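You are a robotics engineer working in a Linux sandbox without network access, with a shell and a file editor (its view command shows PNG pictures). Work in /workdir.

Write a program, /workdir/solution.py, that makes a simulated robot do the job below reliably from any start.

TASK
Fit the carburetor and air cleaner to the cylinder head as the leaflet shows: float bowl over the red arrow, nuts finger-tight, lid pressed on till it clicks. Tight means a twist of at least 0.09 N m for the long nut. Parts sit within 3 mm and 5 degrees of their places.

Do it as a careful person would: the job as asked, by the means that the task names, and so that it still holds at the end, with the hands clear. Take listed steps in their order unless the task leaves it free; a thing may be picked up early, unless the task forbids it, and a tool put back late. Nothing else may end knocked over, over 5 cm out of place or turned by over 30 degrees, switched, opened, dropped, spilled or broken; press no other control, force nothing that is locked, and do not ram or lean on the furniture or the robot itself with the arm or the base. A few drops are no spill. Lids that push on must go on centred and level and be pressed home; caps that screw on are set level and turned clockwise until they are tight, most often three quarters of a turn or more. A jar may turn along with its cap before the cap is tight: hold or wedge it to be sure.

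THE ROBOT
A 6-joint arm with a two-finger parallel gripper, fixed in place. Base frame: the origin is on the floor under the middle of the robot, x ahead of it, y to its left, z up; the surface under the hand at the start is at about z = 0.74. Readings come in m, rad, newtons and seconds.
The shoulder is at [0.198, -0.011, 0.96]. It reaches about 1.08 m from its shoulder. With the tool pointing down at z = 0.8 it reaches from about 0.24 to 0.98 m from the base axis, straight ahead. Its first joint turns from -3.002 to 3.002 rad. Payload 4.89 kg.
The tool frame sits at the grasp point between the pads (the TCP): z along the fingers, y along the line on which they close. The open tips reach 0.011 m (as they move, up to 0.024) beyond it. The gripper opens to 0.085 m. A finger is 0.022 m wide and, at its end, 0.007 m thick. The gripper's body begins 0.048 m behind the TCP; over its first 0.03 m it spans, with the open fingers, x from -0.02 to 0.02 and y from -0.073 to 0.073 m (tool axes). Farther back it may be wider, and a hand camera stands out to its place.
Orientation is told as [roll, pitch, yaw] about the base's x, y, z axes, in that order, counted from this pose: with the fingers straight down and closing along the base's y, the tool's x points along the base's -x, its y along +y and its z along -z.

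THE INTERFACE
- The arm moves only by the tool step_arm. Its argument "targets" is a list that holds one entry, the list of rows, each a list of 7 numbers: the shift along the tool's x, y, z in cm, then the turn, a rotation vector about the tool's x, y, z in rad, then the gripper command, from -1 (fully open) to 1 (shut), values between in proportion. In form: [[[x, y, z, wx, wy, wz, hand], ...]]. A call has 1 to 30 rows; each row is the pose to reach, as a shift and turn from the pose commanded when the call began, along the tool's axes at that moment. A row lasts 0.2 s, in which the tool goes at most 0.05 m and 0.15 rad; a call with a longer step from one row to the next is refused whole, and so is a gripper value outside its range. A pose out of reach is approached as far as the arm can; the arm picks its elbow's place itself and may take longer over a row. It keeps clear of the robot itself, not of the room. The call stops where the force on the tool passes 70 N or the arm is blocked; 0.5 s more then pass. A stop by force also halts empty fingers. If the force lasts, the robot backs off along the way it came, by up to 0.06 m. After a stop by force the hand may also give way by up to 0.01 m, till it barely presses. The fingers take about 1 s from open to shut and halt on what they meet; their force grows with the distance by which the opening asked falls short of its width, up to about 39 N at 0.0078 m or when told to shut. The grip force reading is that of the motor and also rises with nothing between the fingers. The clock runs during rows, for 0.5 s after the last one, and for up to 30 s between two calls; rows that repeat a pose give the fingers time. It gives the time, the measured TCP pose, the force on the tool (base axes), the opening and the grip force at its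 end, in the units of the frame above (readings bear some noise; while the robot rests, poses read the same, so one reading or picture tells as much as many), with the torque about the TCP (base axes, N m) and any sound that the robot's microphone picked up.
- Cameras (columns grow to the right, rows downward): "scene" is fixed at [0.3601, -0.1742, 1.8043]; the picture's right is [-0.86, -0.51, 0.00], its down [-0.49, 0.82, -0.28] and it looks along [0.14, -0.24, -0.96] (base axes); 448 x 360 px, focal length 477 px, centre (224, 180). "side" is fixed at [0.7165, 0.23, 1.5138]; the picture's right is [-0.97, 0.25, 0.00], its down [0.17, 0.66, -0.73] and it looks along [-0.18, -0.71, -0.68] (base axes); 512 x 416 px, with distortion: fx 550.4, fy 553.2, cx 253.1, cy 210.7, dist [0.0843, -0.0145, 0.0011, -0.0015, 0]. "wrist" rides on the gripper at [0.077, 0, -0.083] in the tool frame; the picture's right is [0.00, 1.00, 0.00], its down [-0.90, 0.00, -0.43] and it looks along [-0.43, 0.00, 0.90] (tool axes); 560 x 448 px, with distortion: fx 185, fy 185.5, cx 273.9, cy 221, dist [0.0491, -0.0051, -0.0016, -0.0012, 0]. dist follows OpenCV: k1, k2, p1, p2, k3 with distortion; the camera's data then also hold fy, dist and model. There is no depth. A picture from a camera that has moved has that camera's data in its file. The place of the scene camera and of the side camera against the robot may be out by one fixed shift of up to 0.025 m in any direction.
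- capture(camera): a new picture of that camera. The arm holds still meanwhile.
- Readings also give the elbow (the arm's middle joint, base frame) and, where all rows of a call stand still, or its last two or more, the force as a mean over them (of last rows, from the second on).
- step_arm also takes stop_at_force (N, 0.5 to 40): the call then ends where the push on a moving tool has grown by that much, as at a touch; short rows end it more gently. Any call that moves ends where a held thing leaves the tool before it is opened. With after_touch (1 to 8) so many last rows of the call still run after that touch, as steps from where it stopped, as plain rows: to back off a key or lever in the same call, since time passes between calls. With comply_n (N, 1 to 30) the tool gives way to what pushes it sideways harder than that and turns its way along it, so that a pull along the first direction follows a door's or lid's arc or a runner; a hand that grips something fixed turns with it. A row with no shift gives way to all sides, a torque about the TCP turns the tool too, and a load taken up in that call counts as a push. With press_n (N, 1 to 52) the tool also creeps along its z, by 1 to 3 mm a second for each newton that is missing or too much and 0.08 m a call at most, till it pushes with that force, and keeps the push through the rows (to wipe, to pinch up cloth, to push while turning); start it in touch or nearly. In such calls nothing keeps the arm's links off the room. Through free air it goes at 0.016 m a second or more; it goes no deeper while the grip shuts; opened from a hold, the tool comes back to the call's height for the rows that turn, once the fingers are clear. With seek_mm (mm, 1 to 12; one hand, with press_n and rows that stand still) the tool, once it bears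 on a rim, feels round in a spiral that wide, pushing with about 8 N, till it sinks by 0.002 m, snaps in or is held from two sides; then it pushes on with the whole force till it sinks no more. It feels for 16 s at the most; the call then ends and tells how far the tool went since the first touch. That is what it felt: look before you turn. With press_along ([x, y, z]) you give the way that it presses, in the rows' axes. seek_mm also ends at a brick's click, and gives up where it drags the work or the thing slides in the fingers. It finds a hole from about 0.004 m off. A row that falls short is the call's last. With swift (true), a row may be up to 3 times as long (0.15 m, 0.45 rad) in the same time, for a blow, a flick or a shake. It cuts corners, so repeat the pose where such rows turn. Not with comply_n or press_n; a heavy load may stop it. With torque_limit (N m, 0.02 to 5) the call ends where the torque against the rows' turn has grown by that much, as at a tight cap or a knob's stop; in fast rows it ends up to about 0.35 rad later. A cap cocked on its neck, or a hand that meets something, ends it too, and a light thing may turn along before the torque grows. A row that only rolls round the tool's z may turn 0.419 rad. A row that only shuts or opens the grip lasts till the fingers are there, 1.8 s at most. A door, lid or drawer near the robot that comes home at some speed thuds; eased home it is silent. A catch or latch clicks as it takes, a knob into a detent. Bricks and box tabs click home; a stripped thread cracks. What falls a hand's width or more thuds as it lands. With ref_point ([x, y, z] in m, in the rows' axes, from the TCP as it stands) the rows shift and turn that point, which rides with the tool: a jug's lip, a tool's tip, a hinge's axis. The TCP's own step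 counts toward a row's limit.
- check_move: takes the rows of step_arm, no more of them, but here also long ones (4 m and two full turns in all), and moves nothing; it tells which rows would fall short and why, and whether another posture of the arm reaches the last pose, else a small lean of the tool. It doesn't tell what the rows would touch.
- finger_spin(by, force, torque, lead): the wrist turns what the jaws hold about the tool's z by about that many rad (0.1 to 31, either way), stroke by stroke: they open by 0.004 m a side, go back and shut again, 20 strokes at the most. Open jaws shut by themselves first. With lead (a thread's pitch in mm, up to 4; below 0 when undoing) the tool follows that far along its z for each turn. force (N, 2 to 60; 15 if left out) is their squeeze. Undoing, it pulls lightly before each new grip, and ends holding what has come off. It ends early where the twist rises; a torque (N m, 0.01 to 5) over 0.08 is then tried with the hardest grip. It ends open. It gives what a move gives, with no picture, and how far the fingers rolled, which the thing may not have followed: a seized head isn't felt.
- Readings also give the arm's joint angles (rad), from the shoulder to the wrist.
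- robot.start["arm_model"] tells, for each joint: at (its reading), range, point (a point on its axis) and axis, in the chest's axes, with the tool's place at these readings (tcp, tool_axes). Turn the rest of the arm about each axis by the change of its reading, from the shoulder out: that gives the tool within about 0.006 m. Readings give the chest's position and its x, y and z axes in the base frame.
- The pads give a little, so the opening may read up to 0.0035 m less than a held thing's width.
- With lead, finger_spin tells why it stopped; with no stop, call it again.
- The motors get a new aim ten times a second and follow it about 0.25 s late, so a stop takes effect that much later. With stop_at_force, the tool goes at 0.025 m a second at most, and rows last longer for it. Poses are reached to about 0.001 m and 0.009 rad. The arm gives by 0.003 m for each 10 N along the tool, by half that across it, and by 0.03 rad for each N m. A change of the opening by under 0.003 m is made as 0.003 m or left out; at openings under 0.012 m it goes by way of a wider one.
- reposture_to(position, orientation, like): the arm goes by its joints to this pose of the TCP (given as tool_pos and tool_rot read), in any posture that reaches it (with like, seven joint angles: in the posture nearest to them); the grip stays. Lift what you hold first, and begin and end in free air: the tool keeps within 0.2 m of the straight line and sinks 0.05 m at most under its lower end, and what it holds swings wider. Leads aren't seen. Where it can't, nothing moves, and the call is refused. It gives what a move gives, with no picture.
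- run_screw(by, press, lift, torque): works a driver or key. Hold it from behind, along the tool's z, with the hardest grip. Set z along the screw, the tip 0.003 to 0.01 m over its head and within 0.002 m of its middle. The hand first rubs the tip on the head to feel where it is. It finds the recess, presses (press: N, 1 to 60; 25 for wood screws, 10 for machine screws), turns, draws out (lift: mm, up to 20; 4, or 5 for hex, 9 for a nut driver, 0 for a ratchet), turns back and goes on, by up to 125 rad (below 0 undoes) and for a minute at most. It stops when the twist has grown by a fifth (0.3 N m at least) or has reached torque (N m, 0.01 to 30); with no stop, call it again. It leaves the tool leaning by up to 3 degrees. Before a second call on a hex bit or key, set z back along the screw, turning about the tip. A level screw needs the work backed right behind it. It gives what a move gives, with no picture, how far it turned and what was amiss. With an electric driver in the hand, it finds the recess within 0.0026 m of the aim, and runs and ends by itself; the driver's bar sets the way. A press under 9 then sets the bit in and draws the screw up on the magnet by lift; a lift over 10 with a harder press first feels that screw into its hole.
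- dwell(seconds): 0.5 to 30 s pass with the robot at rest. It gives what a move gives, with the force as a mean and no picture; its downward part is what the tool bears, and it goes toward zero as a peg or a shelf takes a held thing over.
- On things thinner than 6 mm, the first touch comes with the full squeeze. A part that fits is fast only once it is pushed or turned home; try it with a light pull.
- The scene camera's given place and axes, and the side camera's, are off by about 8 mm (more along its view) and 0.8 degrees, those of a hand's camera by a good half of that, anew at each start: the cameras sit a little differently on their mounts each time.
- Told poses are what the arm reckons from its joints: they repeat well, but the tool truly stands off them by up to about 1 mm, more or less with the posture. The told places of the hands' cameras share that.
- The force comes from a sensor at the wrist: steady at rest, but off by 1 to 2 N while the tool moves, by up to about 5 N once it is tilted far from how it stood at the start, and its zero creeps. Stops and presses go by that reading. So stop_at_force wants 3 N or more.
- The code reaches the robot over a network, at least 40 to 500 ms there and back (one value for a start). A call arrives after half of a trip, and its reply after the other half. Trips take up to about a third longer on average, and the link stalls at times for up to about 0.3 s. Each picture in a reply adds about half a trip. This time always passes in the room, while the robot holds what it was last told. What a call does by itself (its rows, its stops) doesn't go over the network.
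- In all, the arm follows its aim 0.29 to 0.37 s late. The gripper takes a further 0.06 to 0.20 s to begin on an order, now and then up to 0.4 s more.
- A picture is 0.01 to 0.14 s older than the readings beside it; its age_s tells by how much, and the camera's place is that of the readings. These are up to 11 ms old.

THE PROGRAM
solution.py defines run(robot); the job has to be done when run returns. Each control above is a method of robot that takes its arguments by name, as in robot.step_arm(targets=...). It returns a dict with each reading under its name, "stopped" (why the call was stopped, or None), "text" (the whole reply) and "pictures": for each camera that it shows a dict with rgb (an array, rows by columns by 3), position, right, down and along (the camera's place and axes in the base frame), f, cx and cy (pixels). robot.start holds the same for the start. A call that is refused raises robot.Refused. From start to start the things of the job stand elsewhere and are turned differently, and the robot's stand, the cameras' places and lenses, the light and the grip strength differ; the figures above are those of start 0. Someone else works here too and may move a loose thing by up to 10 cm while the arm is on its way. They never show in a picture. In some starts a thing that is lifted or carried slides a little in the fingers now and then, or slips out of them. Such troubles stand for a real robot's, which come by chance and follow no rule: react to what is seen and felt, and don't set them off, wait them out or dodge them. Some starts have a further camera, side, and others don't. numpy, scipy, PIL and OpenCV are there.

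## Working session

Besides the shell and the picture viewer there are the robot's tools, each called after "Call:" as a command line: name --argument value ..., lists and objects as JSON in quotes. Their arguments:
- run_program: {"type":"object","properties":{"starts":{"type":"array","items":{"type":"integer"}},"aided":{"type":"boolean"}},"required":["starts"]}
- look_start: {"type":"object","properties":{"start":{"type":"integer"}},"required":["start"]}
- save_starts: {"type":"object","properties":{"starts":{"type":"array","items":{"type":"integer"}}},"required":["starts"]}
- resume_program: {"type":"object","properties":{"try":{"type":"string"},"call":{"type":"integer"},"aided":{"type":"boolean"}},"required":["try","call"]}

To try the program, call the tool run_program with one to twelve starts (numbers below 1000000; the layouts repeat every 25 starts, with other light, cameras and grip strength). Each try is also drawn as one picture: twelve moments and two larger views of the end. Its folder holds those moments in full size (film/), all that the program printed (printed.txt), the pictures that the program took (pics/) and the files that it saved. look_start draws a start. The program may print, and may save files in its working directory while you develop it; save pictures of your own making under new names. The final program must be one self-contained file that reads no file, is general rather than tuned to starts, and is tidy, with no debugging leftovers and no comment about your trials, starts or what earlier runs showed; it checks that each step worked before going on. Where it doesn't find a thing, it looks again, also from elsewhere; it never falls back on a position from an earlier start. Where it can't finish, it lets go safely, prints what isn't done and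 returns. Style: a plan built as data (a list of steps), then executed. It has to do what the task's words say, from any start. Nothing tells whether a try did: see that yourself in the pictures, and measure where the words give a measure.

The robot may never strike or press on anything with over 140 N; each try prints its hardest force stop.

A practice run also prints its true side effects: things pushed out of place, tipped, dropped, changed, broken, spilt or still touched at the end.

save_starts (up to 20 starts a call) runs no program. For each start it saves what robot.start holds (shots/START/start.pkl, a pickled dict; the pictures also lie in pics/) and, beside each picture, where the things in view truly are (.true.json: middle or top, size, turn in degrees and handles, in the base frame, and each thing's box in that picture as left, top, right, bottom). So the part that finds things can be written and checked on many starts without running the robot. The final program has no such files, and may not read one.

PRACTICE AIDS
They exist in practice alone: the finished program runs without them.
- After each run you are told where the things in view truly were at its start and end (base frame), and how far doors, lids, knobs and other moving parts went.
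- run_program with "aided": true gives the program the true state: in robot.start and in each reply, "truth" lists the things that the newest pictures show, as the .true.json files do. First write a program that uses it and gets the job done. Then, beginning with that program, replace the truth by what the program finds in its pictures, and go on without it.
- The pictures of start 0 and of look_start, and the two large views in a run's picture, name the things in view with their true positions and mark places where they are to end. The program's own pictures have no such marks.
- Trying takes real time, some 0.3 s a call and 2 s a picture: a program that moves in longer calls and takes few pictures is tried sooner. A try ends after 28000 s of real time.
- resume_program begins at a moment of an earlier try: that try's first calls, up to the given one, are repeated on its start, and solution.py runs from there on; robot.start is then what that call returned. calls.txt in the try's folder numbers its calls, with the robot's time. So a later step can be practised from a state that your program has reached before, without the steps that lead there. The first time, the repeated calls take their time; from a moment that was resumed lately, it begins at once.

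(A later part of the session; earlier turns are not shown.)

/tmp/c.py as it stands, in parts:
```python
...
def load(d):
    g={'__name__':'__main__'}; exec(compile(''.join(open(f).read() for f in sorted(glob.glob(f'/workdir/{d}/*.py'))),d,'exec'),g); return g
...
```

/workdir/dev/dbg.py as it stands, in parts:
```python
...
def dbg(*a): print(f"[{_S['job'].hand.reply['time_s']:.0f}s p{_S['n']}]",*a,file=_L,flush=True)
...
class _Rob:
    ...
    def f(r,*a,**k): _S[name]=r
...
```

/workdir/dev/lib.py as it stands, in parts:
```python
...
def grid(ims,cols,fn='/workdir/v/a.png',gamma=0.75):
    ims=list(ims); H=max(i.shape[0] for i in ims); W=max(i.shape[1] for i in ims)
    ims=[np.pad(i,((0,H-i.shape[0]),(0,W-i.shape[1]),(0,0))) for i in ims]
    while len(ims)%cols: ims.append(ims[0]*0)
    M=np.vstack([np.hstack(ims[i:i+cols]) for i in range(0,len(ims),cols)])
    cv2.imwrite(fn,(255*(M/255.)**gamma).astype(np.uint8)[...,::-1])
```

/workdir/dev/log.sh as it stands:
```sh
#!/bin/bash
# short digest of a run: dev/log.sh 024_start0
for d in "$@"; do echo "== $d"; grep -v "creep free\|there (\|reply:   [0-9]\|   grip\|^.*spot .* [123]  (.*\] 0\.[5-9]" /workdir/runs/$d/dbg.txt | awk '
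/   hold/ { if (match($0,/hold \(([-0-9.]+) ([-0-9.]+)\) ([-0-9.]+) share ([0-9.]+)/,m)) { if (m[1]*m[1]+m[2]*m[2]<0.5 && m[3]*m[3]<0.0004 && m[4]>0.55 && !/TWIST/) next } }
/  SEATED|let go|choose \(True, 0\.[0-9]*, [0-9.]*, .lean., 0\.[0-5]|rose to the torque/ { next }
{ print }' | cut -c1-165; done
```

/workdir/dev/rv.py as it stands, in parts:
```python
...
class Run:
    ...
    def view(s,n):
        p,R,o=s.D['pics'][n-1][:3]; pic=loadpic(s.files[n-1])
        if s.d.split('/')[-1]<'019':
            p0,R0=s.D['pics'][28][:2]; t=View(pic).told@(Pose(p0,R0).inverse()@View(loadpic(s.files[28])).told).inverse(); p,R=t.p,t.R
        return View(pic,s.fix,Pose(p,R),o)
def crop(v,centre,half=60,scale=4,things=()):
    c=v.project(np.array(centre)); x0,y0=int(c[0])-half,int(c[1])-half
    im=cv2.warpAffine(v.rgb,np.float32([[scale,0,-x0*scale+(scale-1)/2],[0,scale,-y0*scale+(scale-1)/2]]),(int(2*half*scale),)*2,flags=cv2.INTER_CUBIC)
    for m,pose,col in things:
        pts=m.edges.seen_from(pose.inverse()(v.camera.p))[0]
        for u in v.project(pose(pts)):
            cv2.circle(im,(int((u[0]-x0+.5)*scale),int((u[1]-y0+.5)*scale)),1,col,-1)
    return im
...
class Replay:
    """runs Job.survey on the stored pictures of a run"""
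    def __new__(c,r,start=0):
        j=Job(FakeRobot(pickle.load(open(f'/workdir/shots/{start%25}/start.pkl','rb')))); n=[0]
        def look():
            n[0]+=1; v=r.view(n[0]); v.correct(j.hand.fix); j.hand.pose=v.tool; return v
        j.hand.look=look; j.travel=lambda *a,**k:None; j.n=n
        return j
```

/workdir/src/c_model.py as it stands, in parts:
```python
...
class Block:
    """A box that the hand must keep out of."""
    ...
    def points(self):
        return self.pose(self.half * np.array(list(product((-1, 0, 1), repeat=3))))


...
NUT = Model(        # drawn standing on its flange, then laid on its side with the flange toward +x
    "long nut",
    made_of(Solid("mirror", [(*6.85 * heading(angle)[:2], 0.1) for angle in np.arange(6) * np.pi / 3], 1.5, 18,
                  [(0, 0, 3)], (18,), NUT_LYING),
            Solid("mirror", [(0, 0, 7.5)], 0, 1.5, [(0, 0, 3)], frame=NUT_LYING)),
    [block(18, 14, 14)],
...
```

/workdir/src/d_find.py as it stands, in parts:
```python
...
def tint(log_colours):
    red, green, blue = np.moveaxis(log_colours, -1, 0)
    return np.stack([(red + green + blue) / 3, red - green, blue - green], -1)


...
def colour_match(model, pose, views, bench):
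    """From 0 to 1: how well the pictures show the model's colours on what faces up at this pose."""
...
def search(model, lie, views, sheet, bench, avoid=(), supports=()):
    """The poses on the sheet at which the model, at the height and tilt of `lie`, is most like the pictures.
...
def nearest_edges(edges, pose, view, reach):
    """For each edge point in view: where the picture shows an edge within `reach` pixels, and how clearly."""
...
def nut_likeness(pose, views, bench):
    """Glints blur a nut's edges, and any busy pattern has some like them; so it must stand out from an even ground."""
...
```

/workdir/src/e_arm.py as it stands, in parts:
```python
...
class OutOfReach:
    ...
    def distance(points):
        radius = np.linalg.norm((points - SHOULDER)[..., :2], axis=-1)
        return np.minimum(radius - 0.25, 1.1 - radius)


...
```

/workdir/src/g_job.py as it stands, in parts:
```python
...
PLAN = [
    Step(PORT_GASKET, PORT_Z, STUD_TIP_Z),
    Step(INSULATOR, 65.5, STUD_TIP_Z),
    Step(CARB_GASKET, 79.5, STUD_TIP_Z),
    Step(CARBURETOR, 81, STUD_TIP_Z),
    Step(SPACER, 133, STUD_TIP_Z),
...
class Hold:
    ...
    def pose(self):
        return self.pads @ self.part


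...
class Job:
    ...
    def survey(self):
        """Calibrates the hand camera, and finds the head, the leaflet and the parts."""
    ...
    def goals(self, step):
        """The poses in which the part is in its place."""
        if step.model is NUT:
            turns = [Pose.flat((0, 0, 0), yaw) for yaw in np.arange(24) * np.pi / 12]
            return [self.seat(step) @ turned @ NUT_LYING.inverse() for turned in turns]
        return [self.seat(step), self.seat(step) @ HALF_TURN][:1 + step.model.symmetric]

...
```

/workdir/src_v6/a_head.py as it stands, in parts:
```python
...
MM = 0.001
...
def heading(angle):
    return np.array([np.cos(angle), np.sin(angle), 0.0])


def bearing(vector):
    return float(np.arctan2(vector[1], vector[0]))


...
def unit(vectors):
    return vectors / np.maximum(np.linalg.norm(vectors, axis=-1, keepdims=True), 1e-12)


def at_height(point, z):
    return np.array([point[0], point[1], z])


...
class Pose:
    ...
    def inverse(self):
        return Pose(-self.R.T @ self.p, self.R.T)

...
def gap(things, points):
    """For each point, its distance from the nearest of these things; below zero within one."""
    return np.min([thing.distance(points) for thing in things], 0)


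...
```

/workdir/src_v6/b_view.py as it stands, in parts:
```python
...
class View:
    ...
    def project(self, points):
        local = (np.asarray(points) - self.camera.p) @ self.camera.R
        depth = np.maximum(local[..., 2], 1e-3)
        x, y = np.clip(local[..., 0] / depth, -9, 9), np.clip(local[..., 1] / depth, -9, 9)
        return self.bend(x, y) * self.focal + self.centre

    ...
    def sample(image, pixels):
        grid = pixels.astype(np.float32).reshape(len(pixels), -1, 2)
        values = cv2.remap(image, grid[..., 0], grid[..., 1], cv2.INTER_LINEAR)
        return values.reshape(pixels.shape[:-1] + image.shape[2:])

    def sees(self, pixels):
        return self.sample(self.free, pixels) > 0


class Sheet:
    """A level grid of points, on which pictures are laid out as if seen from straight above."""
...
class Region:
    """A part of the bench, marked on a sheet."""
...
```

Call:
run_program --starts '[318,320,322,323,324,303,305,306,308,310,311,316]' --aided true

```text
start 318: the program ran to its end; ended at 1313 s after 549 calls; force stops 0; side effects: none; picture: runs/057_start318/film.png
truly, at the start (base frame, m): port gasket middle [0.726, 0.296, 0.755], turned -59.0 degrees; insulator block middle [0.582, 0.239, 0.747], turned 170.0 degrees; carburetor gasket middle [0.781, 0.33, 0.755], turned -59.0 degrees; carburetor middle [0.828, 0.12, 0.766], turned -157.0 degrees; spacer plate middle [0.837, 0.364, 0.756], turned -59.0 degrees; air cleaner base middle [0.768, 0.013, 0.746], turned -9.0 degrees; pleated filter middle [0.529, -0.252, 0.754], turned 154.0 degrees; foam pad middle [0.546, -0.11, 0.744], turned 68.0 degrees; long nut middle [0.531, -0.018, 0.747], turned -163.0 degrees; long nut middle [0.636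, -0.116, 0.747], turned 172.0 degrees; air cleaner lid middle [0.89, -0.237, 0.761], turned -52.0 degrees
truly, at the end (base frame, m): port gasket middle [0.715, 0.149, 0.805], turned -90.0 degrees; insulator block middle [0.728, 0.15, 0.812], turned -90.0 degrees; carburetor gasket middle [0.715, 0.15, 0.82], turned -90.0 degrees; carburetor middle [0.703, 0.147, 0.847], turned -90.0 degrees; spacer plate middle [0.716, 0.15, 0.875], turned -90.0 degrees; air cleaner base middle [0.715, 0.149, 0.883], turned 90.0 degrees; pleated filter middle [0.716, 0.15, 0.895], turned -90.0 degrees; foam pad middle [0.716, 0.15, 0.913], turned -90.0 degrees; long nut middle [0.715, 0.171, 0.89], turned 124.0 degrees; long nut middle [0.715, 0.128, 0.89], turned 140.0 degrees; air cleaner lid middle [0.715, 0.149, 0.902], turned 90.0 degrees; gasket stand middle [0.781, 0.33, 0.747], turned -59.0 degrees; carburetor leaflet middle [1.059, 0.07, 0.873], turned -90.0 degrees
port gasket: fitted
insulator block: fitted
carburetor gasket: fitted
carburetor: fitted
spacer plate: fitted
air cleaner base: fitted
long nut: fitted
long nut: fitted
pleated filter: fitted
foam pad: fitted
air cleaner lid: fitted

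start 320: the program ran to its end; ended at 1448 s after 592 calls; force stops 0; side effects: none; picture: runs/057_start320/film.png
truly, at the start (base frame, m): port gasket middle [0.724, -0.268, 0.755], turned -113.0 degrees; insulator block middle [0.942, -0.276, 0.747], turned 127.0 degrees; carburetor gasket middle [0.783, -0.294, 0.755], turned -113.0 degrees; carburetor middle [1.004, -0.36, 0.766], turned 109.0 degrees; spacer plate middle [0.843, -0.32, 0.756], turned -113.0 degrees; air cleaner base middle [0.489, -0.389, 0.746], turned 21.0 degrees; pleated filter middle [0.418, -0.826, 0.754], turned 8.0 degrees; foam pad middle [0.302, -0.61, 0.744], turned -127.0 degrees; long nut middle [0.33, -0.516, 0.747], turned -147.0 degrees; long nut middle [0.566, -0.773, 0.747], turned -86.0 degrees; air cleaner lid middle [0.538, -0.625, 0.761], turned 60.0 degrees
truly, at the end (base frame, m): port gasket middle [0.647, -0.436, 0.805], turned -135.0 degrees; insulator block middle [0.655, -0.444, 0.812], turned -136.0 degrees; carburetor gasket middle [0.647, -0.435, 0.82], turned -136.0 degrees; carburetor middle [0.636, -0.428, 0.847], turned -135.0 degrees; spacer plate middle [0.647, -0.436, 0.875], turned -135.0 degrees; air cleaner base middle [0.647, -0.435, 0.883], turned -135.0 degrees; pleated filter middle [0.647, -0.436, 0.895], turned -135.0 degrees; foam pad middle [0.646, -0.435, 0.913], turned -135.0 degrees; long nut middle [0.662, -0.42, 0.89], turned 94.0 degrees; long nut middle [0.632, -0.45, 0.89], turned 126.0 degrees; air cleaner lid middle [0.647, -0.435, 0.902], turned 45.0 degrees; gasket stand middle [0.783, -0.294, 0.747], turned -113.0 degrees; carburetor leaflet middle [0.861, -0.659, 0.873], turned -138.0 degrees
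port gasket: fitted
insulator block: fitted
carburetor gasket: fitted
carburetor: fitted
spacer plate: fitted
air cleaner base: fitted
long nut: fitted
long nut: fitted
pleated filter: fitted
foam pad: fitted
air cleaner lid: fitted

start 322: the program ran to its end; ended at 2328 s after 803 calls; force stops 0; side effects: none; picture: runs/057_start322/film.png
truly, at the start (base frame, m): port gasket middle [0.591, -0.175, 0.755], turned -98.0 degrees; insulator block middle [0.667, -0.009, 0.747], turned 58.0 degrees; carburetor gasket middle [0.656, -0.185, 0.755], turned -98.0 degrees; carburetor middle [0.863, -0.161, 0.766], turned 49.0 degrees; spacer plate middle [0.72, -0.194, 0.756], turned -98.0 degrees; air cleaner base middle [0.176, -0.555, 0.746], turned 9.0 degrees; pleated filter middle [0.36, -0.746, 0.754], turned -127.0 degrees; foam pad middle [0.499, -0.394, 0.744], turned 137.0 degrees; long nut middle [0.412, -0.434, 0.747], turned -107.0 degrees; long nut middle [0.46, -0.477, 0.747], turned -27.0 degrees; air cleaner lid middle [0.551, -0.589, 0.761], turned -132.0 degrees
truly, at the end (base frame, m): port gasket middle [0.612, -0.329, 0.805], turned -135.0 degrees; insulator block middle [0.621, -0.337, 0.812], turned -135.0 degrees; carburetor gasket middle [0.612, -0.329, 0.82], turned -135.0 degrees; carburetor middle [0.601, -0.323, 0.847], turned -135.0 degrees; spacer plate middle [0.612, -0.329, 0.875], turned -135.0 degrees; air cleaner base middle [0.611, -0.329, 0.883], turned -135.0 degrees; pleated filter middle [0.36, -0.746, 0.754], turned -127.0 degrees; foam pad middle [0.499, -0.394, 0.744], turned 137.0 degrees; long nut middle [0.627, -0.314, 0.89], turned 66.0 degrees; long nut middle [0.55, -0.53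, 0.747], turned -119.0 degrees; air cleaner lid middle [0.551, -0.589, 0.761], turned -132.0 degrees; length of timber middle [0.286, -0.972, 0.759], turned -48.0 degrees; masking tape middle [0.544, -0.898, 0.752], turned -135.0 degrees; guide plate middle [-0.202, -1.092, 0.79], turned -135.0 degrees
port gasket: fitted
insulator block: fitted
carburetor gasket: fitted
carburetor: fitted
spacer plate: fitted
air cleaner base: it slipped in the fingers
air cleaner base: fitted
long nut: fitted
long nut: it slipped in the fingers
long nut: it was not found
long nut: it was not found
Stopped: the long nut could not be fitted.  Not done: long nut, pleated filter, foam pad, air cleaner lid.

start 323: the program ran to its end; ended at 1656 s after 807 calls; force stops 0; side effects: none; picture: runs/057_start323/film.png
truly, at the start (base frame, m): port gasket middle [0.75, -0.255, 0.755], turned -106.0 degrees; insulator block middle [1.002, -0.176, 0.747], turned 71.0 degrees; carburetor gasket middle [0.812, -0.273, 0.755], turned -106.0 degrees; carburetor middle [0.715, -0.126, 0.766], turned 7.0 degrees; spacer plate middle [0.875, -0.29, 0.756], turned -106.0 degrees; air cleaner base middle [0.577, -0.497, 0.746], turned -27.0 degrees; pleated filter middle [0.332, -0.671, 0.754], turned -41.0 degrees; foam pad middle [0.762, -0.449, 0.744], turned -32.0 degrees; long nut middle [0.437, -0.358, 0.747], turned -22.0 degrees; long nut middle [0.316, -0.511, 0.747], turned 31.0 degrees; air cleaner lid middle [0.499, -0.811, 0.761], turned -170.0 degrees
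truly, at the end (base frame, m): port gasket middle [0.647, -0.364, 0.805], turned -135.0 degrees; insulator block middle [0.655, -0.373, 0.812], turned -135.0 degrees; carburetor gasket middle [0.647, -0.364, 0.82], turned -136.0 degrees; carburetor middle [0.637, -0.357, 0.847], turned -136.0 degrees; spacer plate middle [0.647, -0.365, 0.875], turned -135.0 degrees; air cleaner base middle [0.647, -0.365, 0.883], turned 45.0 degrees; pleated filter middle [0.648, -0.365, 0.895], turned 45.0 degrees; foam pad middle [0.647, -0.364, 0.913], turned 45.0 degrees; long nut middle [0.662, -0.349, 0.89], turned 80.0 degrees; long nut middle [0.632, -0.379, 0.89], turned 111.0 degrees; air cleaner lid middle [0.647, -0.365, 0.902], turned 45.0 degrees; gasket stand middle [0.812, -0.272, 0.747], turned -106.0 degrees; carburetor leaflet middle [0.858, -0.639, 0.873], turned -137.0 degrees
port gasket: fitted
insulator block: fitted
carburetor gasket: it does not go on
carburetor gasket: fitted
carburetor: fitted
spacer plate: fitted
air cleaner base: fitted
long nut: it is no longer where it was seen
long nut: fitted
long nut: fitted
pleated filter: fitted
foam pad: fitted
air cleaner lid: fitted

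start 324: the program ran to its end; ended at 1561 s after 627 calls; force stops 0; side effects: none; picture: runs/057_start324/film.png
truly, at the start (base frame, m): port gasket middle [0.62, 0.177, 0.755], turned -96.0 degrees; insulator block middle [0.496, 0.203, 0.747], turned -60.0 degrees; carburetor gasket middle [0.684, 0.17, 0.755], turned -96.0 degrees; carburetor middle [0.691, 0.273, 0.766], turned -157.0 degrees; spacer plate middle [0.749, 0.163, 0.756], turned -96.0 degrees; air cleaner base middle [0.418, -0.132, 0.746], turned -173.0 degrees; pleated filter middle [0.502, -0.426, 0.754], turned -37.0 degrees; foam pad middle [0.728, -0.161, 0.744], turned 38.0 degrees; long nut middle [0.735, -0.525, 0.747], turned -74.0 degrees; long nut middle [0.422, -0.228, 0.747], turned -148.0 degrees; air cleaner lid middle [0.674, -0.338, 0.761], turned 149.0 degrees; gasket stand middle [0.684, 0.17, 0.747], turned -96.0 degrees
truly, at the end (base frame, m): port gasket middle [0.565, 0.0, 0.805], turned -90.0 degrees; insulator block middle [0.577, -0.001, 0.812], turned -90.0 degrees; carburetor gasket middle [0.565, -0.001, 0.82], turned -90.0 degrees; carburetor middle [0.553, -0.003, 0.847], turned -91.0 degrees; spacer plate middle [0.565, -0.001, 0.875], turned -90.0 degrees; air cleaner base middle [0.564, 0.0, 0.883], turned 90.0 degrees; pleated filter middle [0.564, -0.001, 0.895], turned -90.0 degrees; foam pad middle [0.565, -0.002, 0.913], turned -90.0 degrees; long nut middle [0.565, -0.022, 0.89], turned 65.0 degrees; long nut middle [0.565, 0.021, 0.89], turned 50.0 degrees; air cleaner lid middle [0.564, 0.0, 0.902], turned 90.0 degrees; gasket stand middle [0.684, 0.17, 0.747], turned -96.0 degrees; carburetor leaflet middle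 [0.911, -0.074, 0.873], turned -90.0 degrees
port gasket: fitted
insulator block: fitted
carburetor gasket: fitted
carburetor: fitted
spacer plate: fitted
air cleaner base: fitted
long nut: fitted
long nut: fitted
pleated filter: fitted
foam pad: fitted
air cleaner lid: fitted

start 303: the program ran to its end; ended at 1415 s after 580 calls; force stops 0; side effects: none; picture: runs/057_start303/film.png
truly, at the start (base frame, m): port gasket middle [0.778, -0.296, 0.755], turned -136.0 degrees; insulator block middle [0.696, -0.248, 0.747], turned -14.0 degrees; carburetor gasket middle [0.823, -0.343, 0.755], turned -136.0 degrees; carburetor middle [0.936, -0.221, 0.766], turned 31.0 degrees; spacer plate middle [0.869, -0.39, 0.756], turned -136.0 degrees; air cleaner base middle [0.481, -0.584, 0.746], turned 105.0 degrees; pleated filter middle [0.252, -0.679, 0.754], turned -84.0 degrees; foam pad middle [0.279, -0.446, 0.744], turned -13.0 degrees; long nut middle [0.433, -0.829, 0.747], turned 43.0 degrees; long nut middle [0.441, -0.71, 0.747], turned -10.0 degrees; air cleaner lid middle [0.515, -0.875, 0.761], turned -138.0 degrees
truly, at the end (base frame, m): port gasket middle [0.683, -0.4, 0.805], turned -136.0 degrees; insulator block middle [0.691, -0.408, 0.812], turned -136.0 degrees; carburetor gasket middle [0.683, -0.4, 0.82], turned -136.0 degrees; carburetor middle [0.672, -0.392, 0.847], turned -135.0 degrees; spacer plate middle [0.682, -0.4, 0.875], turned -135.0 degrees; air cleaner base middle [0.682, -0.399, 0.883], turned -136.0 degrees; pleated filter middle [0.683, -0.399, 0.895], turned 44.0 degrees; foam pad middle [0.683, -0.399, 0.913], turned 45.0 degrees; long nut middle [0.698, -0.384, 0.89], turned 113.0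 degrees; long nut middle [0.667, -0.415, 0.89], turned 121.0 degrees; air cleaner lid middle [0.682, -0.399, 0.902], turned 44.0 degrees; gasket stand middle [0.823, -0.343, 0.747], turned -136.0 degrees; carburetor leaflet middle [0.794, -0.691, 0.873], turned -130.0 degrees
port gasket: fitted
insulator block: fitted
carburetor gasket: fitted
carburetor: fitted
spacer plate: fitted
air cleaner base: fitted
long nut: fitted
long nut: fitted
pleated filter: fitted
foam pad: fitted
air cleaner lid: fitted

start 305: the program ran to its end; ended at 1900 s after 749 calls; force stops 0; side effects: none; picture: runs/057_start305/film.png
truly, at the start (base frame, m): port gasket middle [0.655, 0.564, 0.755], turned -97.0 degrees; insulator block middle [0.828, 0.291, 0.747], turned -45.0 degrees; carburetor gasket middle [0.72, 0.556, 0.755], turned -97.0 degrees; carburetor middle [0.933, 0.622, 0.766], turned 161.0 degrees; spacer plate middle [0.784, 0.549, 0.756], turned -97.0 degrees; air cleaner base middle [0.562, 0.237, 0.746], turned -109.0 degrees; pleated filter middle [0.862, -0.062, 0.754], turned -93.0 degrees; foam pad middle [0.563, 0.388, 0.744], turned 78.0 degrees; long nut middle [0.565, 0.061, 0.747], turned 52.0 degrees; long nut middle [0.67, 0.162, 0.747], turned -151.0 degrees; air cleaner lid middle [0.767, 0.152, 0.761], turned 125.0 degrees
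truly, at the end (base frame, m): port gasket middle [0.715, 0.35, 0.805], turned -91.0 degrees; insulator block middle [0.727, 0.35, 0.812], turned -89.0 degrees; carburetor gasket middle [0.715, 0.35, 0.82], turned -90.0 degrees; carburetor middle [0.702, 0.348, 0.847], turned -90.0 degrees; spacer plate middle [0.715, 0.35, 0.875], turned -89.0 degrees; air cleaner base middle [0.715, 0.351, 0.883], turned -90.0 degrees; pleated filter middle [0.715, 0.351, 0.895], turned -90.0 degrees; foam pad middle [0.715, 0.35, 0.913], turned -90.0 degrees; long nut middle [0.715, 0.372, 0.89], turned 134.0 degrees; long nut middle [0.715, 0.329, 0.89], turned -176.0 degrees; air cleaner lid middle [0.715, 0.351, 0.902], turned -90.0 degrees; gasket stand middle [0.719, 0.556, 0.747], turned -97.0 degrees; carburetor leaflet middle [1.062, 0.286, 0.873], turned -90.0 degrees
port gasket: fitted
insulator block: fitted
carburetor gasket: fitted
carburetor: fitted
spacer plate: fitted
air cleaner base: fitted
long nut: fitted
long nut: fitted
pleated filter: it slipped in the fingers
pleated filter: fitted
foam pad: it slipped in the fingers
foam pad: fitted
air cleaner lid: fitted

start 306: the program ran to its end; ended at 1694 s after 765 calls; force stops 0; side effects: none; picture: runs/057_start306/film.png
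truly, at the start (base frame, m): port gasket middle [0.711, 0.474, 0.755], turned -94.0 degrees; insulator block middle [0.538, 0.426, 0.747], turned -31.0 degrees; carburetor gasket middle [0.776, 0.47, 0.755], turned -94.0 degrees; carburetor middle [0.912, 0.568, 0.766], turned 168.0 degrees; spacer plate middle [0.841, 0.466, 0.756], turned -94.0 degrees; air cleaner base middle [0.536, 0.251, 0.746], turned 123.0 degrees; pleated filter middle [0.831, -0.072, 0.754], turned 112.0 degrees; foam pad middle [0.66, 0.144, 0.744], turned 72.0 degrees; long nut middle [0.832, 0.366, 0.747], turned -140.0 degrees; long nut middle [0.731, -0.03, 0.747], turned -112.0 degrees; air cleaner lid middle [0.879, 0.073, 0.761], turned -79.0 degrees
truly, at the end (base frame, m): port gasket middle [0.715, 0.349, 0.805], turned -90.0 degrees; insulator block middle [0.727, 0.349, 0.812], turned -90.0 degrees; carburetor gasket middle [0.716, 0.349, 0.82], turned -89.0 degrees; carburetor middle [0.702, 0.346, 0.847], turned -90.0 degrees; spacer plate middle [0.716, 0.349, 0.875], turned -90.0 degrees; air cleaner base middle [0.715, 0.349, 0.883], turned -90.0 degrees; pleated filter middle [0.715, 0.349, 0.895], turned -90.0 degrees; foam pad middle [0.715, 0.35, 0.913], turned 90.0 degrees; long nut middle [0.715, 0.328, 0.89], turned 180.0 degrees; long nut middle [0.715, 0.371, 0.89], turned 167.0 degrees; air cleaner lid middle [0.715, 0.349, 0.902], turned 90.0 degrees; gasket stand middle [0.776, 0.471, 0.747], turned -94.0 degrees; carburetor leaflet middle [1.059, 0.27, 0.873], turned -90.0 degrees
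port gasket: fitted
insulator block: fitted
carburetor gasket: fitted
carburetor: fitted
spacer plate: fitted
air cleaner base: fitted
long nut: fitted
long nut: it is no longer where it was seen
long nut: fitted
pleated filter: fitted
foam pad: fitted
air cleaner lid: fitted

start 308: the program ran to its end; ended at 1668 s after 693 calls; force stops 0; side effects: none; picture: runs/057_start308/film.png
truly, at the start (base frame, m): port gasket middle [0.573, 0.493, 0.755], turned -104.0 degrees; insulator block middle [0.662, 0.706, 0.747], turned 6.0 degrees; carburetor gasket middle [0.636, 0.477, 0.755], turned -104.0 degrees; carburetor middle [0.707, 0.608, 0.766], turned 107.0 degrees; spacer plate middle [0.699, 0.461, 0.756], turned -104.0 degrees; air cleaner base middle [0.487, 0.343, 0.746], turned 102.0 degrees; pleated filter middle [0.593, 0.091, 0.754], turned -46.0 degrees; foam pad middle [0.718, 0.118, 0.744], turned -88.0 degrees; long nut middle [0.643, 0.218, 0.747], turned 94.0 degrees; long nut middle [0.841, -0.019, 0.747], turned -21.0 degrees; air cleaner lid middle [0.637, -0.078, 0.761], turned -133.0 degrees
truly, at the end (base frame, m): port gasket middle [0.616, 0.351, 0.805], turned -91.0 degrees; insulator block middle [0.627, 0.351, 0.812], turned -91.0 degrees; carburetor gasket middle [0.615, 0.35, 0.82], turned -91.0 degrees; carburetor middle [0.603, 0.348, 0.847], turned -90.0 degrees; spacer plate middle [0.615, 0.35, 0.875], turned -90.0 degrees; air cleaner base middle [0.615, 0.35, 0.883], turned 90.0 degrees; pleated filter middle [0.615, 0.35, 0.895], turned 90.0 degrees; foam pad middle [0.615, 0.35, 0.913], turned 90.0 degrees; long nut middle [0.615, 0.372, 0.89], turned -29.0 degrees; long nut middle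 [0.615, 0.329, 0.89], turned 153.0 degrees; air cleaner lid middle [0.615, 0.35, 0.902], turned -90.0 degrees; gasket stand middle [0.635, 0.478, 0.747], turned -104.0 degrees; carburetor leaflet middle [0.96, 0.286, 0.873], turned -91.0 degrees
port gasket: fitted
insulator block: it slipped in the fingers
insulator block: fitted
carburetor gasket: fitted
carburetor: fitted
spacer plate: the fingers missed it
spacer plate: fitted
air cleaner base: fitted
long nut: fitted
long nut: fitted
pleated filter: fitted
foam pad: fitted
air cleaner lid: fitted

start 310: the program ran to its end; ended at 1625 s after 683 calls; force stops 0; side effects: none; picture: runs/057_start310/film.png
truly, at the start (base frame, m): port gasket middle [0.754, -0.137, 0.755], turned -142.0 degrees; insulator block middle [0.726, -0.029, 0.747], turned -139.0 degrees; carburetor gasket middle [0.794, -0.188, 0.755], turned -142.0 degrees; carburetor middle [0.92, -0.133, 0.766], turned 132.0 degrees; spacer plate middle [0.834, -0.24, 0.756], turned -142.0 degrees; air cleaner base middle [0.359, -0.587, 0.746], turned -175.0 degrees; pleated filter middle [0.561, -0.342, 0.754], turned 126.0 degrees; foam pad middle [0.646, -0.493, 0.744], turned -96.0 degrees; long nut middle [0.488, -0.438, 0.747], turned 2.0 degrees; long nut middle [0.554, -0.613, 0.747], turned -100.0 degrees; air cleaner lid middle [0.506, -0.74, 0.761], turned -141.0 degrees; gasket stand middle [0.794, -0.188, 0.747], turned -142.0 degrees
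truly, at the end (base frame, m): port gasket middle [0.718, -0.293, 0.805], turned -135.0 degrees; insulator block middle [0.726, -0.303, 0.812], turned -137.0 degrees; carburetor gasket middle [0.718, -0.294, 0.82], turned -134.0 degrees; carburetor middle [0.707, -0.287, 0.847], turned -135.0 degrees; spacer plate middle [0.717, -0.294, 0.875], turned 45.0 degrees; air cleaner base middle [0.717, -0.294, 0.883], turned -135.0 degrees; pleated filter middle [0.717, -0.294, 0.895], turned -135.0 degrees; foam pad middle [0.718, -0.293, 0.913], turned 45.0 degrees; long nut middle [0.733, -0.278, 0.89], turned 108.0 degrees; long nut middle [0.703, -0.309, 0.89], turned 125.0 degrees; air cleaner lid middle [0.717, -0.294, 0.902], turned 45.0 degrees; gasket stand middle [0.794, -0.188, 0.747], turned -142.0 degrees; carburetor leaflet middle [0.894, -0.599, 0.873], turned -135.0 degrees
port gasket: fitted
insulator block: fitted
carburetor gasket: fitted
carburetor: fitted
spacer plate: fitted
air cleaner base: it slipped in the fingers
air cleaner base: fitted
long nut: fitted
long nut: fitted
pleated filter: fitted
foam pad: fitted
air cleaner lid: it slipped in the fingers
air cleaner lid: fitted

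start 311: the program ran to its end; ended at 1327 s after 555 calls; force stops 0; side effects: none; picture: runs/057_start311/film.png
truly, at the start (base frame, m): port gasket middle [0.398, 0.589, 0.755], turned -35.0 degrees; insulator block middle [0.285, 0.688, 0.747], turned 2.0 degrees; carburetor gasket middle [0.435, 0.642, 0.755], turned -35.0 degrees; carburetor middle [0.38, 0.834, 0.766], turned 131.0 degrees; spacer plate middle [0.473, 0.695, 0.756], turned -35.0 degrees; air cleaner base middle [0.649, 0.257, 0.746], turned -149.0 degrees; pleated filter middle [0.786, 0.22, 0.754], turned 142.0 degrees; foam pad middle [0.546, 0.594, 0.744], turned 148.0 degrees; long nut middle [0.705, 0.384, 0.747], turned 127.0 degrees; long nut middle [0.61, 0.452, 0.747], turned 145.0 degrees; air cleaner lid middle [0.809, 0.354, 0.761], turned -49.0 degrees
truly, at the end (base frame, m): port gasket middle [0.471, 0.47, 0.805], turned -45.0 degrees; insulator block middle [0.479, 0.479, 0.812], turned -45.0 degrees; carburetor gasket middle [0.471, 0.47, 0.82], turned -45.0 degrees; carburetor middle [0.463, 0.459, 0.847], turned -45.0 degrees; spacer plate middle [0.47, 0.47, 0.875], turned -45.0 degrees; air cleaner base middle [0.47, 0.47, 0.883], turned 134.0 degrees; pleated filter middle [0.47, 0.47, 0.895], turned 134.0 degrees; foam pad middle [0.47, 0.47, 0.913], turned 135.0 degrees; long nut middle [0.485, 0.455, 0.89], turned 138.0 degrees; long nut middle [0.455, 0.485, 0.89], turned 142.0 degrees; air cleaner lid middle [0.47, 0.47, 0.902], turned -45.0 degrees; gasket stand middle [0.435, 0.641, 0.747], turned -35.0 degrees; carburetor leaflet middle [0.788, 0.642, 0.873], turned -43.0 degrees
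port gasket: fitted
insulator block: fitted
carburetor gasket: fitted
carburetor: fitted
spacer plate: fitted
air cleaner base: fitted
long nut: fitted
long nut: fitted
pleated filter: fitted
foam pad: fitted
air cleaner lid: fitted

start 316: the program ran to its end; ended at 1290 s after 537 calls; force stops 0; side effects: none; picture: runs/057_start316/film.png
truly, at the start (base frame, m): port gasket middle [0.604, 0.558, 0.755], turned -82.0 degrees; insulator block middle [0.468, 0.536, 0.747], turned -24.0 degrees; carburetor gasket middle [0.669, 0.567, 0.755], turned -82.0 degrees; carburetor middle [0.499, 0.695, 0.766], turned 37.0 degrees; spacer plate middle [0.733, 0.576, 0.756], turned -82.0 degrees; air cleaner base middle [0.52, 0.25, 0.746], turned 131.0 degrees; pleated filter middle [0.746, 0.324, 0.754], turned -60.0 degrees; foam pad middle [0.579, -0.081, 0.744], turned 47.0 degrees; long nut middle [0.549, 0.115, 0.747], turned -48.0 degrees; long nut middle [0.669, 0.279, 0.747], turned 44.0 degrees; air cleaner lid middle [0.729, 0.03, 0.761], turned 4.0 degrees
truly, at the end (base frame, m): port gasket middle [0.565, 0.4, 0.805], turned -91.0 degrees; insulator block middle [0.578, 0.4, 0.812], turned -90.0 degrees; carburetor gasket middle [0.565, 0.4, 0.82], turned -90.0 degrees; carburetor middle [0.553, 0.398, 0.847], turned -91.0 degrees; spacer plate middle [0.565, 0.401, 0.875], turned -90.0 degrees; air cleaner base middle [0.565, 0.4, 0.883], turned -90.0 degrees; pleated filter middle [0.565, 0.399, 0.895], turned 90.0 degrees; foam pad middle [0.566, 0.4, 0.913], turned 90.0 degrees; long nut middle [0.565, 0.422, 0.89], turned 139.0 degrees; long nut middle [0.565, 0.379, 0.89], turned 98.0 degrees; air cleaner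 lid middle [0.565, 0.4, 0.902], turned 90.0 degrees; gasket stand middle [0.668, 0.567, 0.747], turned -82.0 degrees; carburetor leaflet middle [0.909, 0.32, 0.873], turned -90.0 degrees
port gasket: fitted
insulator block: fitted
carburetor gasket: fitted
carburetor: fitted
spacer plate: fitted
air cleaner base: fitted
long nut: fitted
long nut: fitted
pleated filter: fitted
foam pad: fitted
air cleaner lid: fitted
```

```bash
cd /workdir; dev/log.sh 057_start322 | awk '/long nut held/{f=1} f' | cut -c1-140 | head -24; cat > /tmp/v.py <<'EOF'
exec(open('/workdir/dev/rv.py').read())
import re
r=Run('/workdir/runs/057_start322'); T=np.array([.55,-.53,.747]); ims=[]
n0=int(re.search(r'p(\d+)\]',[l for l in open(r.d+'/dbg.txt') if 'recover long nut held' in l][0])[1])
c=[]
for n in range(n0+1,len(r.D['pics'])+1):
    v=r.view(n)
    if v.sees(v.project(T[None]))[0]: c.append((np.linalg.norm(v.camera.p-T),n))
print(n0,[(round(d,2),n) for d,n in c[:14]])
for d,n in c[:4]+sorted(c)[:4]: ims.append(crop(r.view(n),T,50,3))
grid(ims,4)
EOF
python3 /tmp/v.py
```

```text
[1177s p100]   recover long nut held (467.0 -480.4 920.0)
[1217s p103] spot long nut 3  (548.1 -528.2 740.6) [0 0 149] 0.32 w11.1 /9.2 4s TRUE (550 -530 747) y-119 t91
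[1246s p106] spot long nut 3 FALLEN (549.3 -531.0 738.9) [16 1 149] 0.35 w15.0 /14.7 22s TRUE (550 -530 747) y-119 t91
[1298s p109] spot long nut 3 FALLEN (548.5 -530.4 739.5) [15 1 151] 0.26 w14.3 /13.5 24s TRUE (550 -530 747) y-119 t91
[1393s p126] spot long nut 3 FALLEN (552.5 -525.2 741.1) [-47 4 148] 0.32 w14.1 /13.9 20s TRUE (550 -530 747) y-119 t91
[1442s p129] spot long nut 3 FALLEN (548.8 -530.5 738.7) [14 3 151] 0.29 w13.4 /13.1 24s TRUE (550 -530 747) y-119 t91
[1492s p132] spot long nut 3 FALLEN (170.6 -749.4 741.1) [27 17 -133] 0.22 w6.5 /9.3 20s TRUE (550 -530 747) y-119 t91
[1516s p135] spot long nut 3 FALLEN (137.5 -1065.0 744.7) [-9 12 93] 0.33 w11.2 /12.5 23s TRUE (550 -530 747) y-119 t91
[1516s p135] !! TROUBLE look_round there is no place to look from
[1607s p151] spot long nut 3 FALLEN (552.4 -525.8 740.4) [-43 5 148] 0.30 w14.6 /14.8 20s TRUE (550 -530 747) y-119 t91
[1657s p154] spot long nut 3 FALLEN (548.8 -530.7 738.6) [14 2 150] 0.28 w14.4 /13.8 28s TRUE (550 -530 747) y-119 t91
[1714s p157] spot long nut 3 FALLEN (999.4 103.7 739.8) [-6 8 98] 0.17 w8.4 /10.1 24s TRUE (627 -314 890) y66 t0
[1758s p160] spot long nut 3 FALLEN (136.2 -1069.2 742.4) [-7 19 98] 0.32 w10.8 /12.5 23s TRUE (550 -530 747) y-119 t91
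[1758s p160] !! TROUBLE look_round there is no place to look from
[1758s p160] !! TROUBLE find it was not found
[1758s p160]   recover long nut  (217.2 -1009.2 859.7)
[1784s p160] !! TROUBLE look_at there is no place to look from
[1786s p163] spot long nut 3 FALLEN (132.2 -1071.8 742.4) [29 -15 -155] 0.39 w13.5 /14.5 31s TRUE (550 -530 747) y-119 t91
[1786s p163] !! TROUBLE look_round there is no place to look from
[1892s p180] spot long nut 3 FALLEN (997.3 105.9 740.8) [-3 -6 109] 0.17 w8.3 /9.5 25s TRUE (627 -314 890) y66 t0
[1949s p183] spot long nut 3 FALLEN (552.1 -525.6 740.6) [-44 5 149] 0.29 w14.4 /14.0 25s TRUE (550 -530 747) y-119 t91
[2003s p186] spot long nut 3 FALLEN (551.5 -525.1 740.3) [44 3 -28] 0.28 w13.4 /13.6 30s TRUE (550 -530 747) y-119 t91
[2058s p189] spot long nut 3 FALLEN (175.1 -719.4 743.4) [9 19 151] 0.19 w7.2 /9.3 23s TRUE (550 -530 747) y-119 t91
[2150s p205] spot long nut 3 FALLEN (549.5 -531.0 738.3) [13 5 151] 0.28 w14.0 /13.9 22s TRUE (550 -530 747) y-119 t91
100 [(np.float64(0.15), 102), (np.float64(0.17), 103), (np.float64(0.2), 104), (np.float64(0.22), 105), (np.float64(0.23), 106), (np.float64(0.15), 107), (np.float64(0.1), 108), (np.float64(0.15), 109), (np.float64(0.6), 110), (np.float64(0.48), 111), (np.float64(0.4), 112), (np.float64(0.39), 113), (np.float64(0.46), 114), (np.float64(0.58), 115)]
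```

View /workdir/v/a.png

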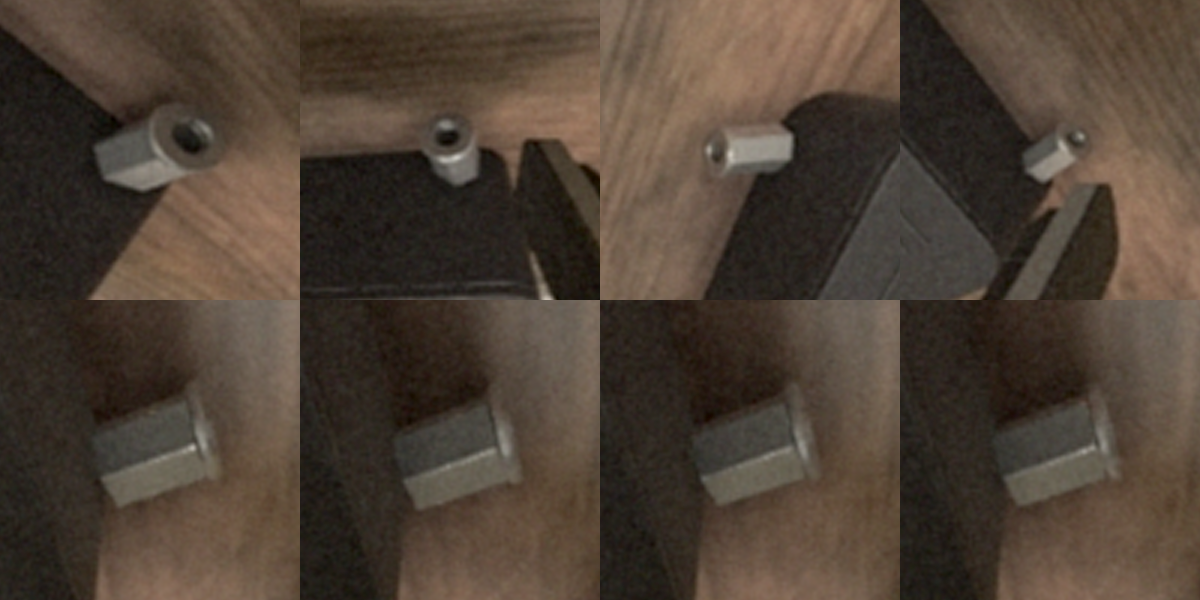

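```bash
cd /workdir && cat > dev/t39.py <<'EOF'
exec(open('/workdir/dev/rv.py').read())
import re
from multiprocessing import Pool
def sights(d):
    for l in open(d+'/dbg.txt'):
        m=re.search(r'p(\d+)\] spot long nut 3 (FALLEN)? ?\((.*?)\) \[(.*?)\] (\S+) w.*TRUE \((.*?)\)',l)
        if not m: continue
        n=int(m[1]); pose=Pose(np.array(m[3].split(),float)*MM,Rotation.from_euler('xyz',np.array(m[4].split(),float),degrees=True).as_matrix()); T=np.array(m[6].split(),float)*MM
        err=np.linalg.norm(pose(NUT.centre)-T)
        if np.linalg.norm(pose.p)<.1 or .006<err<.02: continue
        yield n,pose,err<=.006,float(m[5])
def state(d):
    fn=f'/workdir/v/st_{d.split("/")[-1]}.pkl'
    if not os.path.exists(fn):
        r=Run(d); j=Replay(r,int(d.split('start')[1])); j.survey()
        for s in PLAN[:6]: j.places[s]=j.goals(s)[0]
        for s in PLAN[6:8]: j.places.pop(s,None)
        pickle.dump(([(b.pose.p,b.pose.R,b.half) for b in j.blocks()],j.foreign.gaps,j.middle),open(fn,'wb'))
    B,g,mid=pickle.load(open(fn,'rb')); f=Region.__new__(Region); f.sheet=Sheet(mid,.6,.9,.004,bearing(mid)); f.gaps=g
    return [Block(Pose(p,R),h) for p,R,h in B],f
def one(d):
    r=Run(d); S=list(sights(d)); out=[]
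    base=[nut_likeness(p,[r.view(k) for k in range(n-2,n+1)],r.bench) for n,p,_,_ in S]
    if all(t and b>.5 for (n,p,t,_),b in zip(S,base)): return [(d[-8:],n,t,b,None) for (n,p,t,_),b in zip(S,base)]
    blocks,foreign=state(d)
    for (n,p,t,_),b in zip(S,base):
        V=[r.view(k) for k in range(n-2,n+1)]
        g=at_height(p(NUT.centre),p(NUT.corners)[:,2].min())
        around=g+[q*heading(a) for q,a in product((.019,.023),np.arange(36)*np.pi/18)]
        per=[]
        for v in V:
            pts,pix,ac,cl=nearest_edges(NUT.edges,p,v,2.5)
            if len(pts)<5: continue
            pm=v.focal[0]*MM/v.camera.inverse()(p.p)[2]
            sh=np.mean(cl*(np.abs(np.sum((v.project(p(pts))-pix)*ac,1))<max(.8,.7*pm)))
            px=v.project(around); ok=v.sees(px); col=tint(v.sample(v.log,px))-r.bench
            ray=around+unit(v.camera.p-around)*np.arange(.005,.08,.006)[:,None,None]
            clear=gap(blocks,ray).min(0)
            inner=NUT.patches[0]; q=inner.points[(inner.normals@p.R.T)@unit(v.camera.p-g)>.3]
            ic=tint(v.sample(v.log,v.project(p(q))))-r.bench
            per.append((sh,pm,ok,col,clear,ic))
        out.append((d[-8:],n,t,b,dict(per=per,cm=colour_match(NUT,p,V,r.bench),gap=float(gap(blocks,p(NUT.centre))),fg=float(foreign.distance(g)),p=p(NUT.centre))))
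    return out
if __name__=='__main__':
    with Pool(2) as p: R=sum(p.map(one,sorted(glob.glob('/workdir/runs/05[0-9]*')),1),[])
    pickle.dump(R,open('/workdir/v/nuts2.pkl','wb')); print(len(R),sum(x[4] is not None for x in R))
EOF
export OMP_NUM_THREADS=1 OPENBLAS_NUM_THREADS=1; time python3 dev/t39.py
```

```text
452 357
real	7m22.480s
user	14m21.234s
sys	0m3.723s
```

```bash
cd /workdir && cat > dev/t40.py <<'EOF'
import pickle,numpy as np
R=[x for x in pickle.load(open('/workdir/v/nuts2.pkl','rb')) if x[4] and x[4]['per']]
def score(D,margin,inner=0):
    sh,ev,st=[],[],[]
    for s,pm,ok,col,clear,ic in D['per']:
        k=ok&(clear>margin); sh.append(s)
        if k.sum()>9:
            c=col[k]; m=np.median(c,0); ev.append(np.mean(np.all(np.abs(c-m)<(.35,.06,.06),1)))
            st.append(np.mean(np.any(np.abs(ic-m)>(.35,.08,.08),1)))
    e=np.mean(ev) if ev else 0.
    return np.mean(sh)*e*np.sqrt(D['cm'])*(np.mean(st)**inner if st else 1),e,np.mean(st) if st else 0
for name,f in (('plain',lambda D:score(D,-1)),('masked 1mm',lambda D:score(D,.001)),('masked 3mm',lambda D:score(D,.003)),('masked3+inner',lambda D:score(D,.003,1))):
    print(name)
    for close in (1,0):
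        X=[(round(float(f(x[4])[0]),2),x[0][-3:],x[1],round(float(f(x[4])[1]),1),round(float(f(x[4])[2]),1),int(x[4]['gap']*1000),x[2]) for x in R if (np.mean([p[1] for p in x[4]['per']])>1.35)==close and x[4]['gap']>0 and x[4]['fg']>0 or (x[2] and (np.mean([p[1] for p in x[4]['per']])>1.35)==close)]
        T=sorted(x[:6] for x in X if x[6]); F=sorted(x[:6] for x in X if not x[6])
        print('  close' if close else '  wide',len(T),len(F),'T',T[:6],'\n      F',F[-5:])
EOF
python3 dev/t40.py | tr -d "'" | sed 's/, / /g'
```

```text
plain
  close 72 73 T [(0.26 322 109 0.4 0.8 10) (0.27 322 186 0.5 0.7 9) (0.28 322 154 0.4 0.8 10) (0.28 t15 269 0.5 0.7 119) (0.29 322 129 0.4 0.8 10) (0.3 322 208 0.4 0.8 10)] 
      F [(0.37 t24 647 0.7 0.3 32) (0.37 t24 705 0.7 0.3 33) (0.38 t24 758 0.7 0.3 33) (0.38 t24 788 0.7 0.3 32) (0.39 t24 455 0.7 0.3 32)]
  wide 29 151 T [(0.29 322 205 0.5 0.8 9) (0.3 322 151 0.5 0.9 9) (0.3 322 183 0.5 0.8 10) (0.31 322 126 0.5 0.8 9) (0.31 t15 230 0.5 0.8 13) (0.36 322 106 0.5 0.9 9)] 
      F [(0.39 322 163 0.7 0.7 266) (0.39 t24 576 0.8 0.1 21) (0.39 t24 859 0.8 0.0 22) (0.4 t24 297 0.6 0.3 214) (0.42 t24 912 0.6 0.0 9)]
masked 1mm
  close 72 73 T [(0.28 t15 269 0.5 0.7 119) (0.38 322 103 0.7 1.0 11) (0.4 322 186 0.7 0.7 9) (0.42 rt5 71 0.9 0.7 187) (0.44 213 97 0.9 0.8 83) (0.44 322 109 0.6 0.9 10)] 
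      F [(0.38 t24 788 0.7 0.3 32) (0.39 t24 455 0.7 0.3 32) (0.4 rt5 103 0.8 1.0 8) (0.4 t24 579 0.8 0.3 7) (0.41 213 300 0.7 0.7 13)]
  wide 29 151 T [(0.39 rt5 74 0.9 0.7 187) (0.39 rt5 94 0.9 0.8 186) (0.39 t15 249 0.6 0.9 111) (0.43 rt5 123 0.9 0.9 186) (0.44 322 151 0.7 0.9 9) (0.46 322 205 0.7 0.9 9)] 
      F [(0.43 219 359 0.9 0.7 4) (0.44 219 301 0.9 1.0 6) (0.44 t24 426 0.9 0.7 4) (0.56 t24 494 1.0 1.0 9) (0.62 t24 367 1.0 0.9 6)]
masked 3mm
  close 72 73 T [(0.28 t15 269 0.5 0.7 119) (0.4 322 103 0.7 1.0 11) (0.41 322 186 0.7 0.7 9) (0.42 rt5 71 0.9 0.7 187) (0.44 213 97 0.9 0.8 83) (0.44 322 154 0.7 0.9 10)] 
      F [(0.38 t24 788 0.7 0.3 32) (0.39 t24 455 0.7 0.3 32) (0.4 t24 579 0.8 0.3 7) (0.45 213 300 0.8 0.7 13) (0.49 rt5 103 1.0 1.0 8)]
  wide 29 151 T [(0.39 rt5 74 0.9 0.7 187) (0.39 rt5 94 0.9 0.8 186) (0.39 t15 249 0.6 0.9 111) (0.43 rt5 123 0.9 0.9 186) (0.46 322 151 0.7 0.9 9) (0.47 322 126 0.8 0.9 9)] 
      F [(0.46 219 359 0.9 0.7 4) (0.47 219 228 1.0 1.0 8) (0.47 t24 426 1.0 0.7 4) (0.48 219 301 1.0 1.0 6) (0.59 t24 494 1.0 1.0 9)]
masked3+inner
  close 72 73 T [(0.21 t15 269 0.5 0.7 119) (0.3 rt5 71 0.9 0.7 187) (0.31 306 110 0.8 0.6 51) (0.31 322 186 0.7 0.7 9) (0.31 t24 203 0.8 0.6 36) (0.32 t15 226 0.7 0.6 13)] 
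      F [(0.21 213 230 0.8 0.6 175) (0.23 t24 346 0.5 1.0 395) (0.26 rt5 132 0.6 1.0 8) (0.33 213 300 0.8 0.7 13) (0.49 rt5 103 1.0 1.0 8)]
  wide 29 151 T [(0.29 rt5 74 0.9 0.7 187) (0.31 t24 200 0.9 0.6 36) (0.32 rt5 94 0.9 0.8 186) (0.32 t24 142 0.9 0.6 36) (0.33 t15 249 0.6 0.9 111) (0.34 t24 162 0.9 0.6 36)] 
      F [(0.36 219 113 0.9 0.8 4) (0.44 213 161 0.7 1.0 7) (0.47 219 228 1.0 1.0 8) (0.48 219 301 1.0 1.0 6) (0.59 t24 494 1.0 1.0 9)]
```

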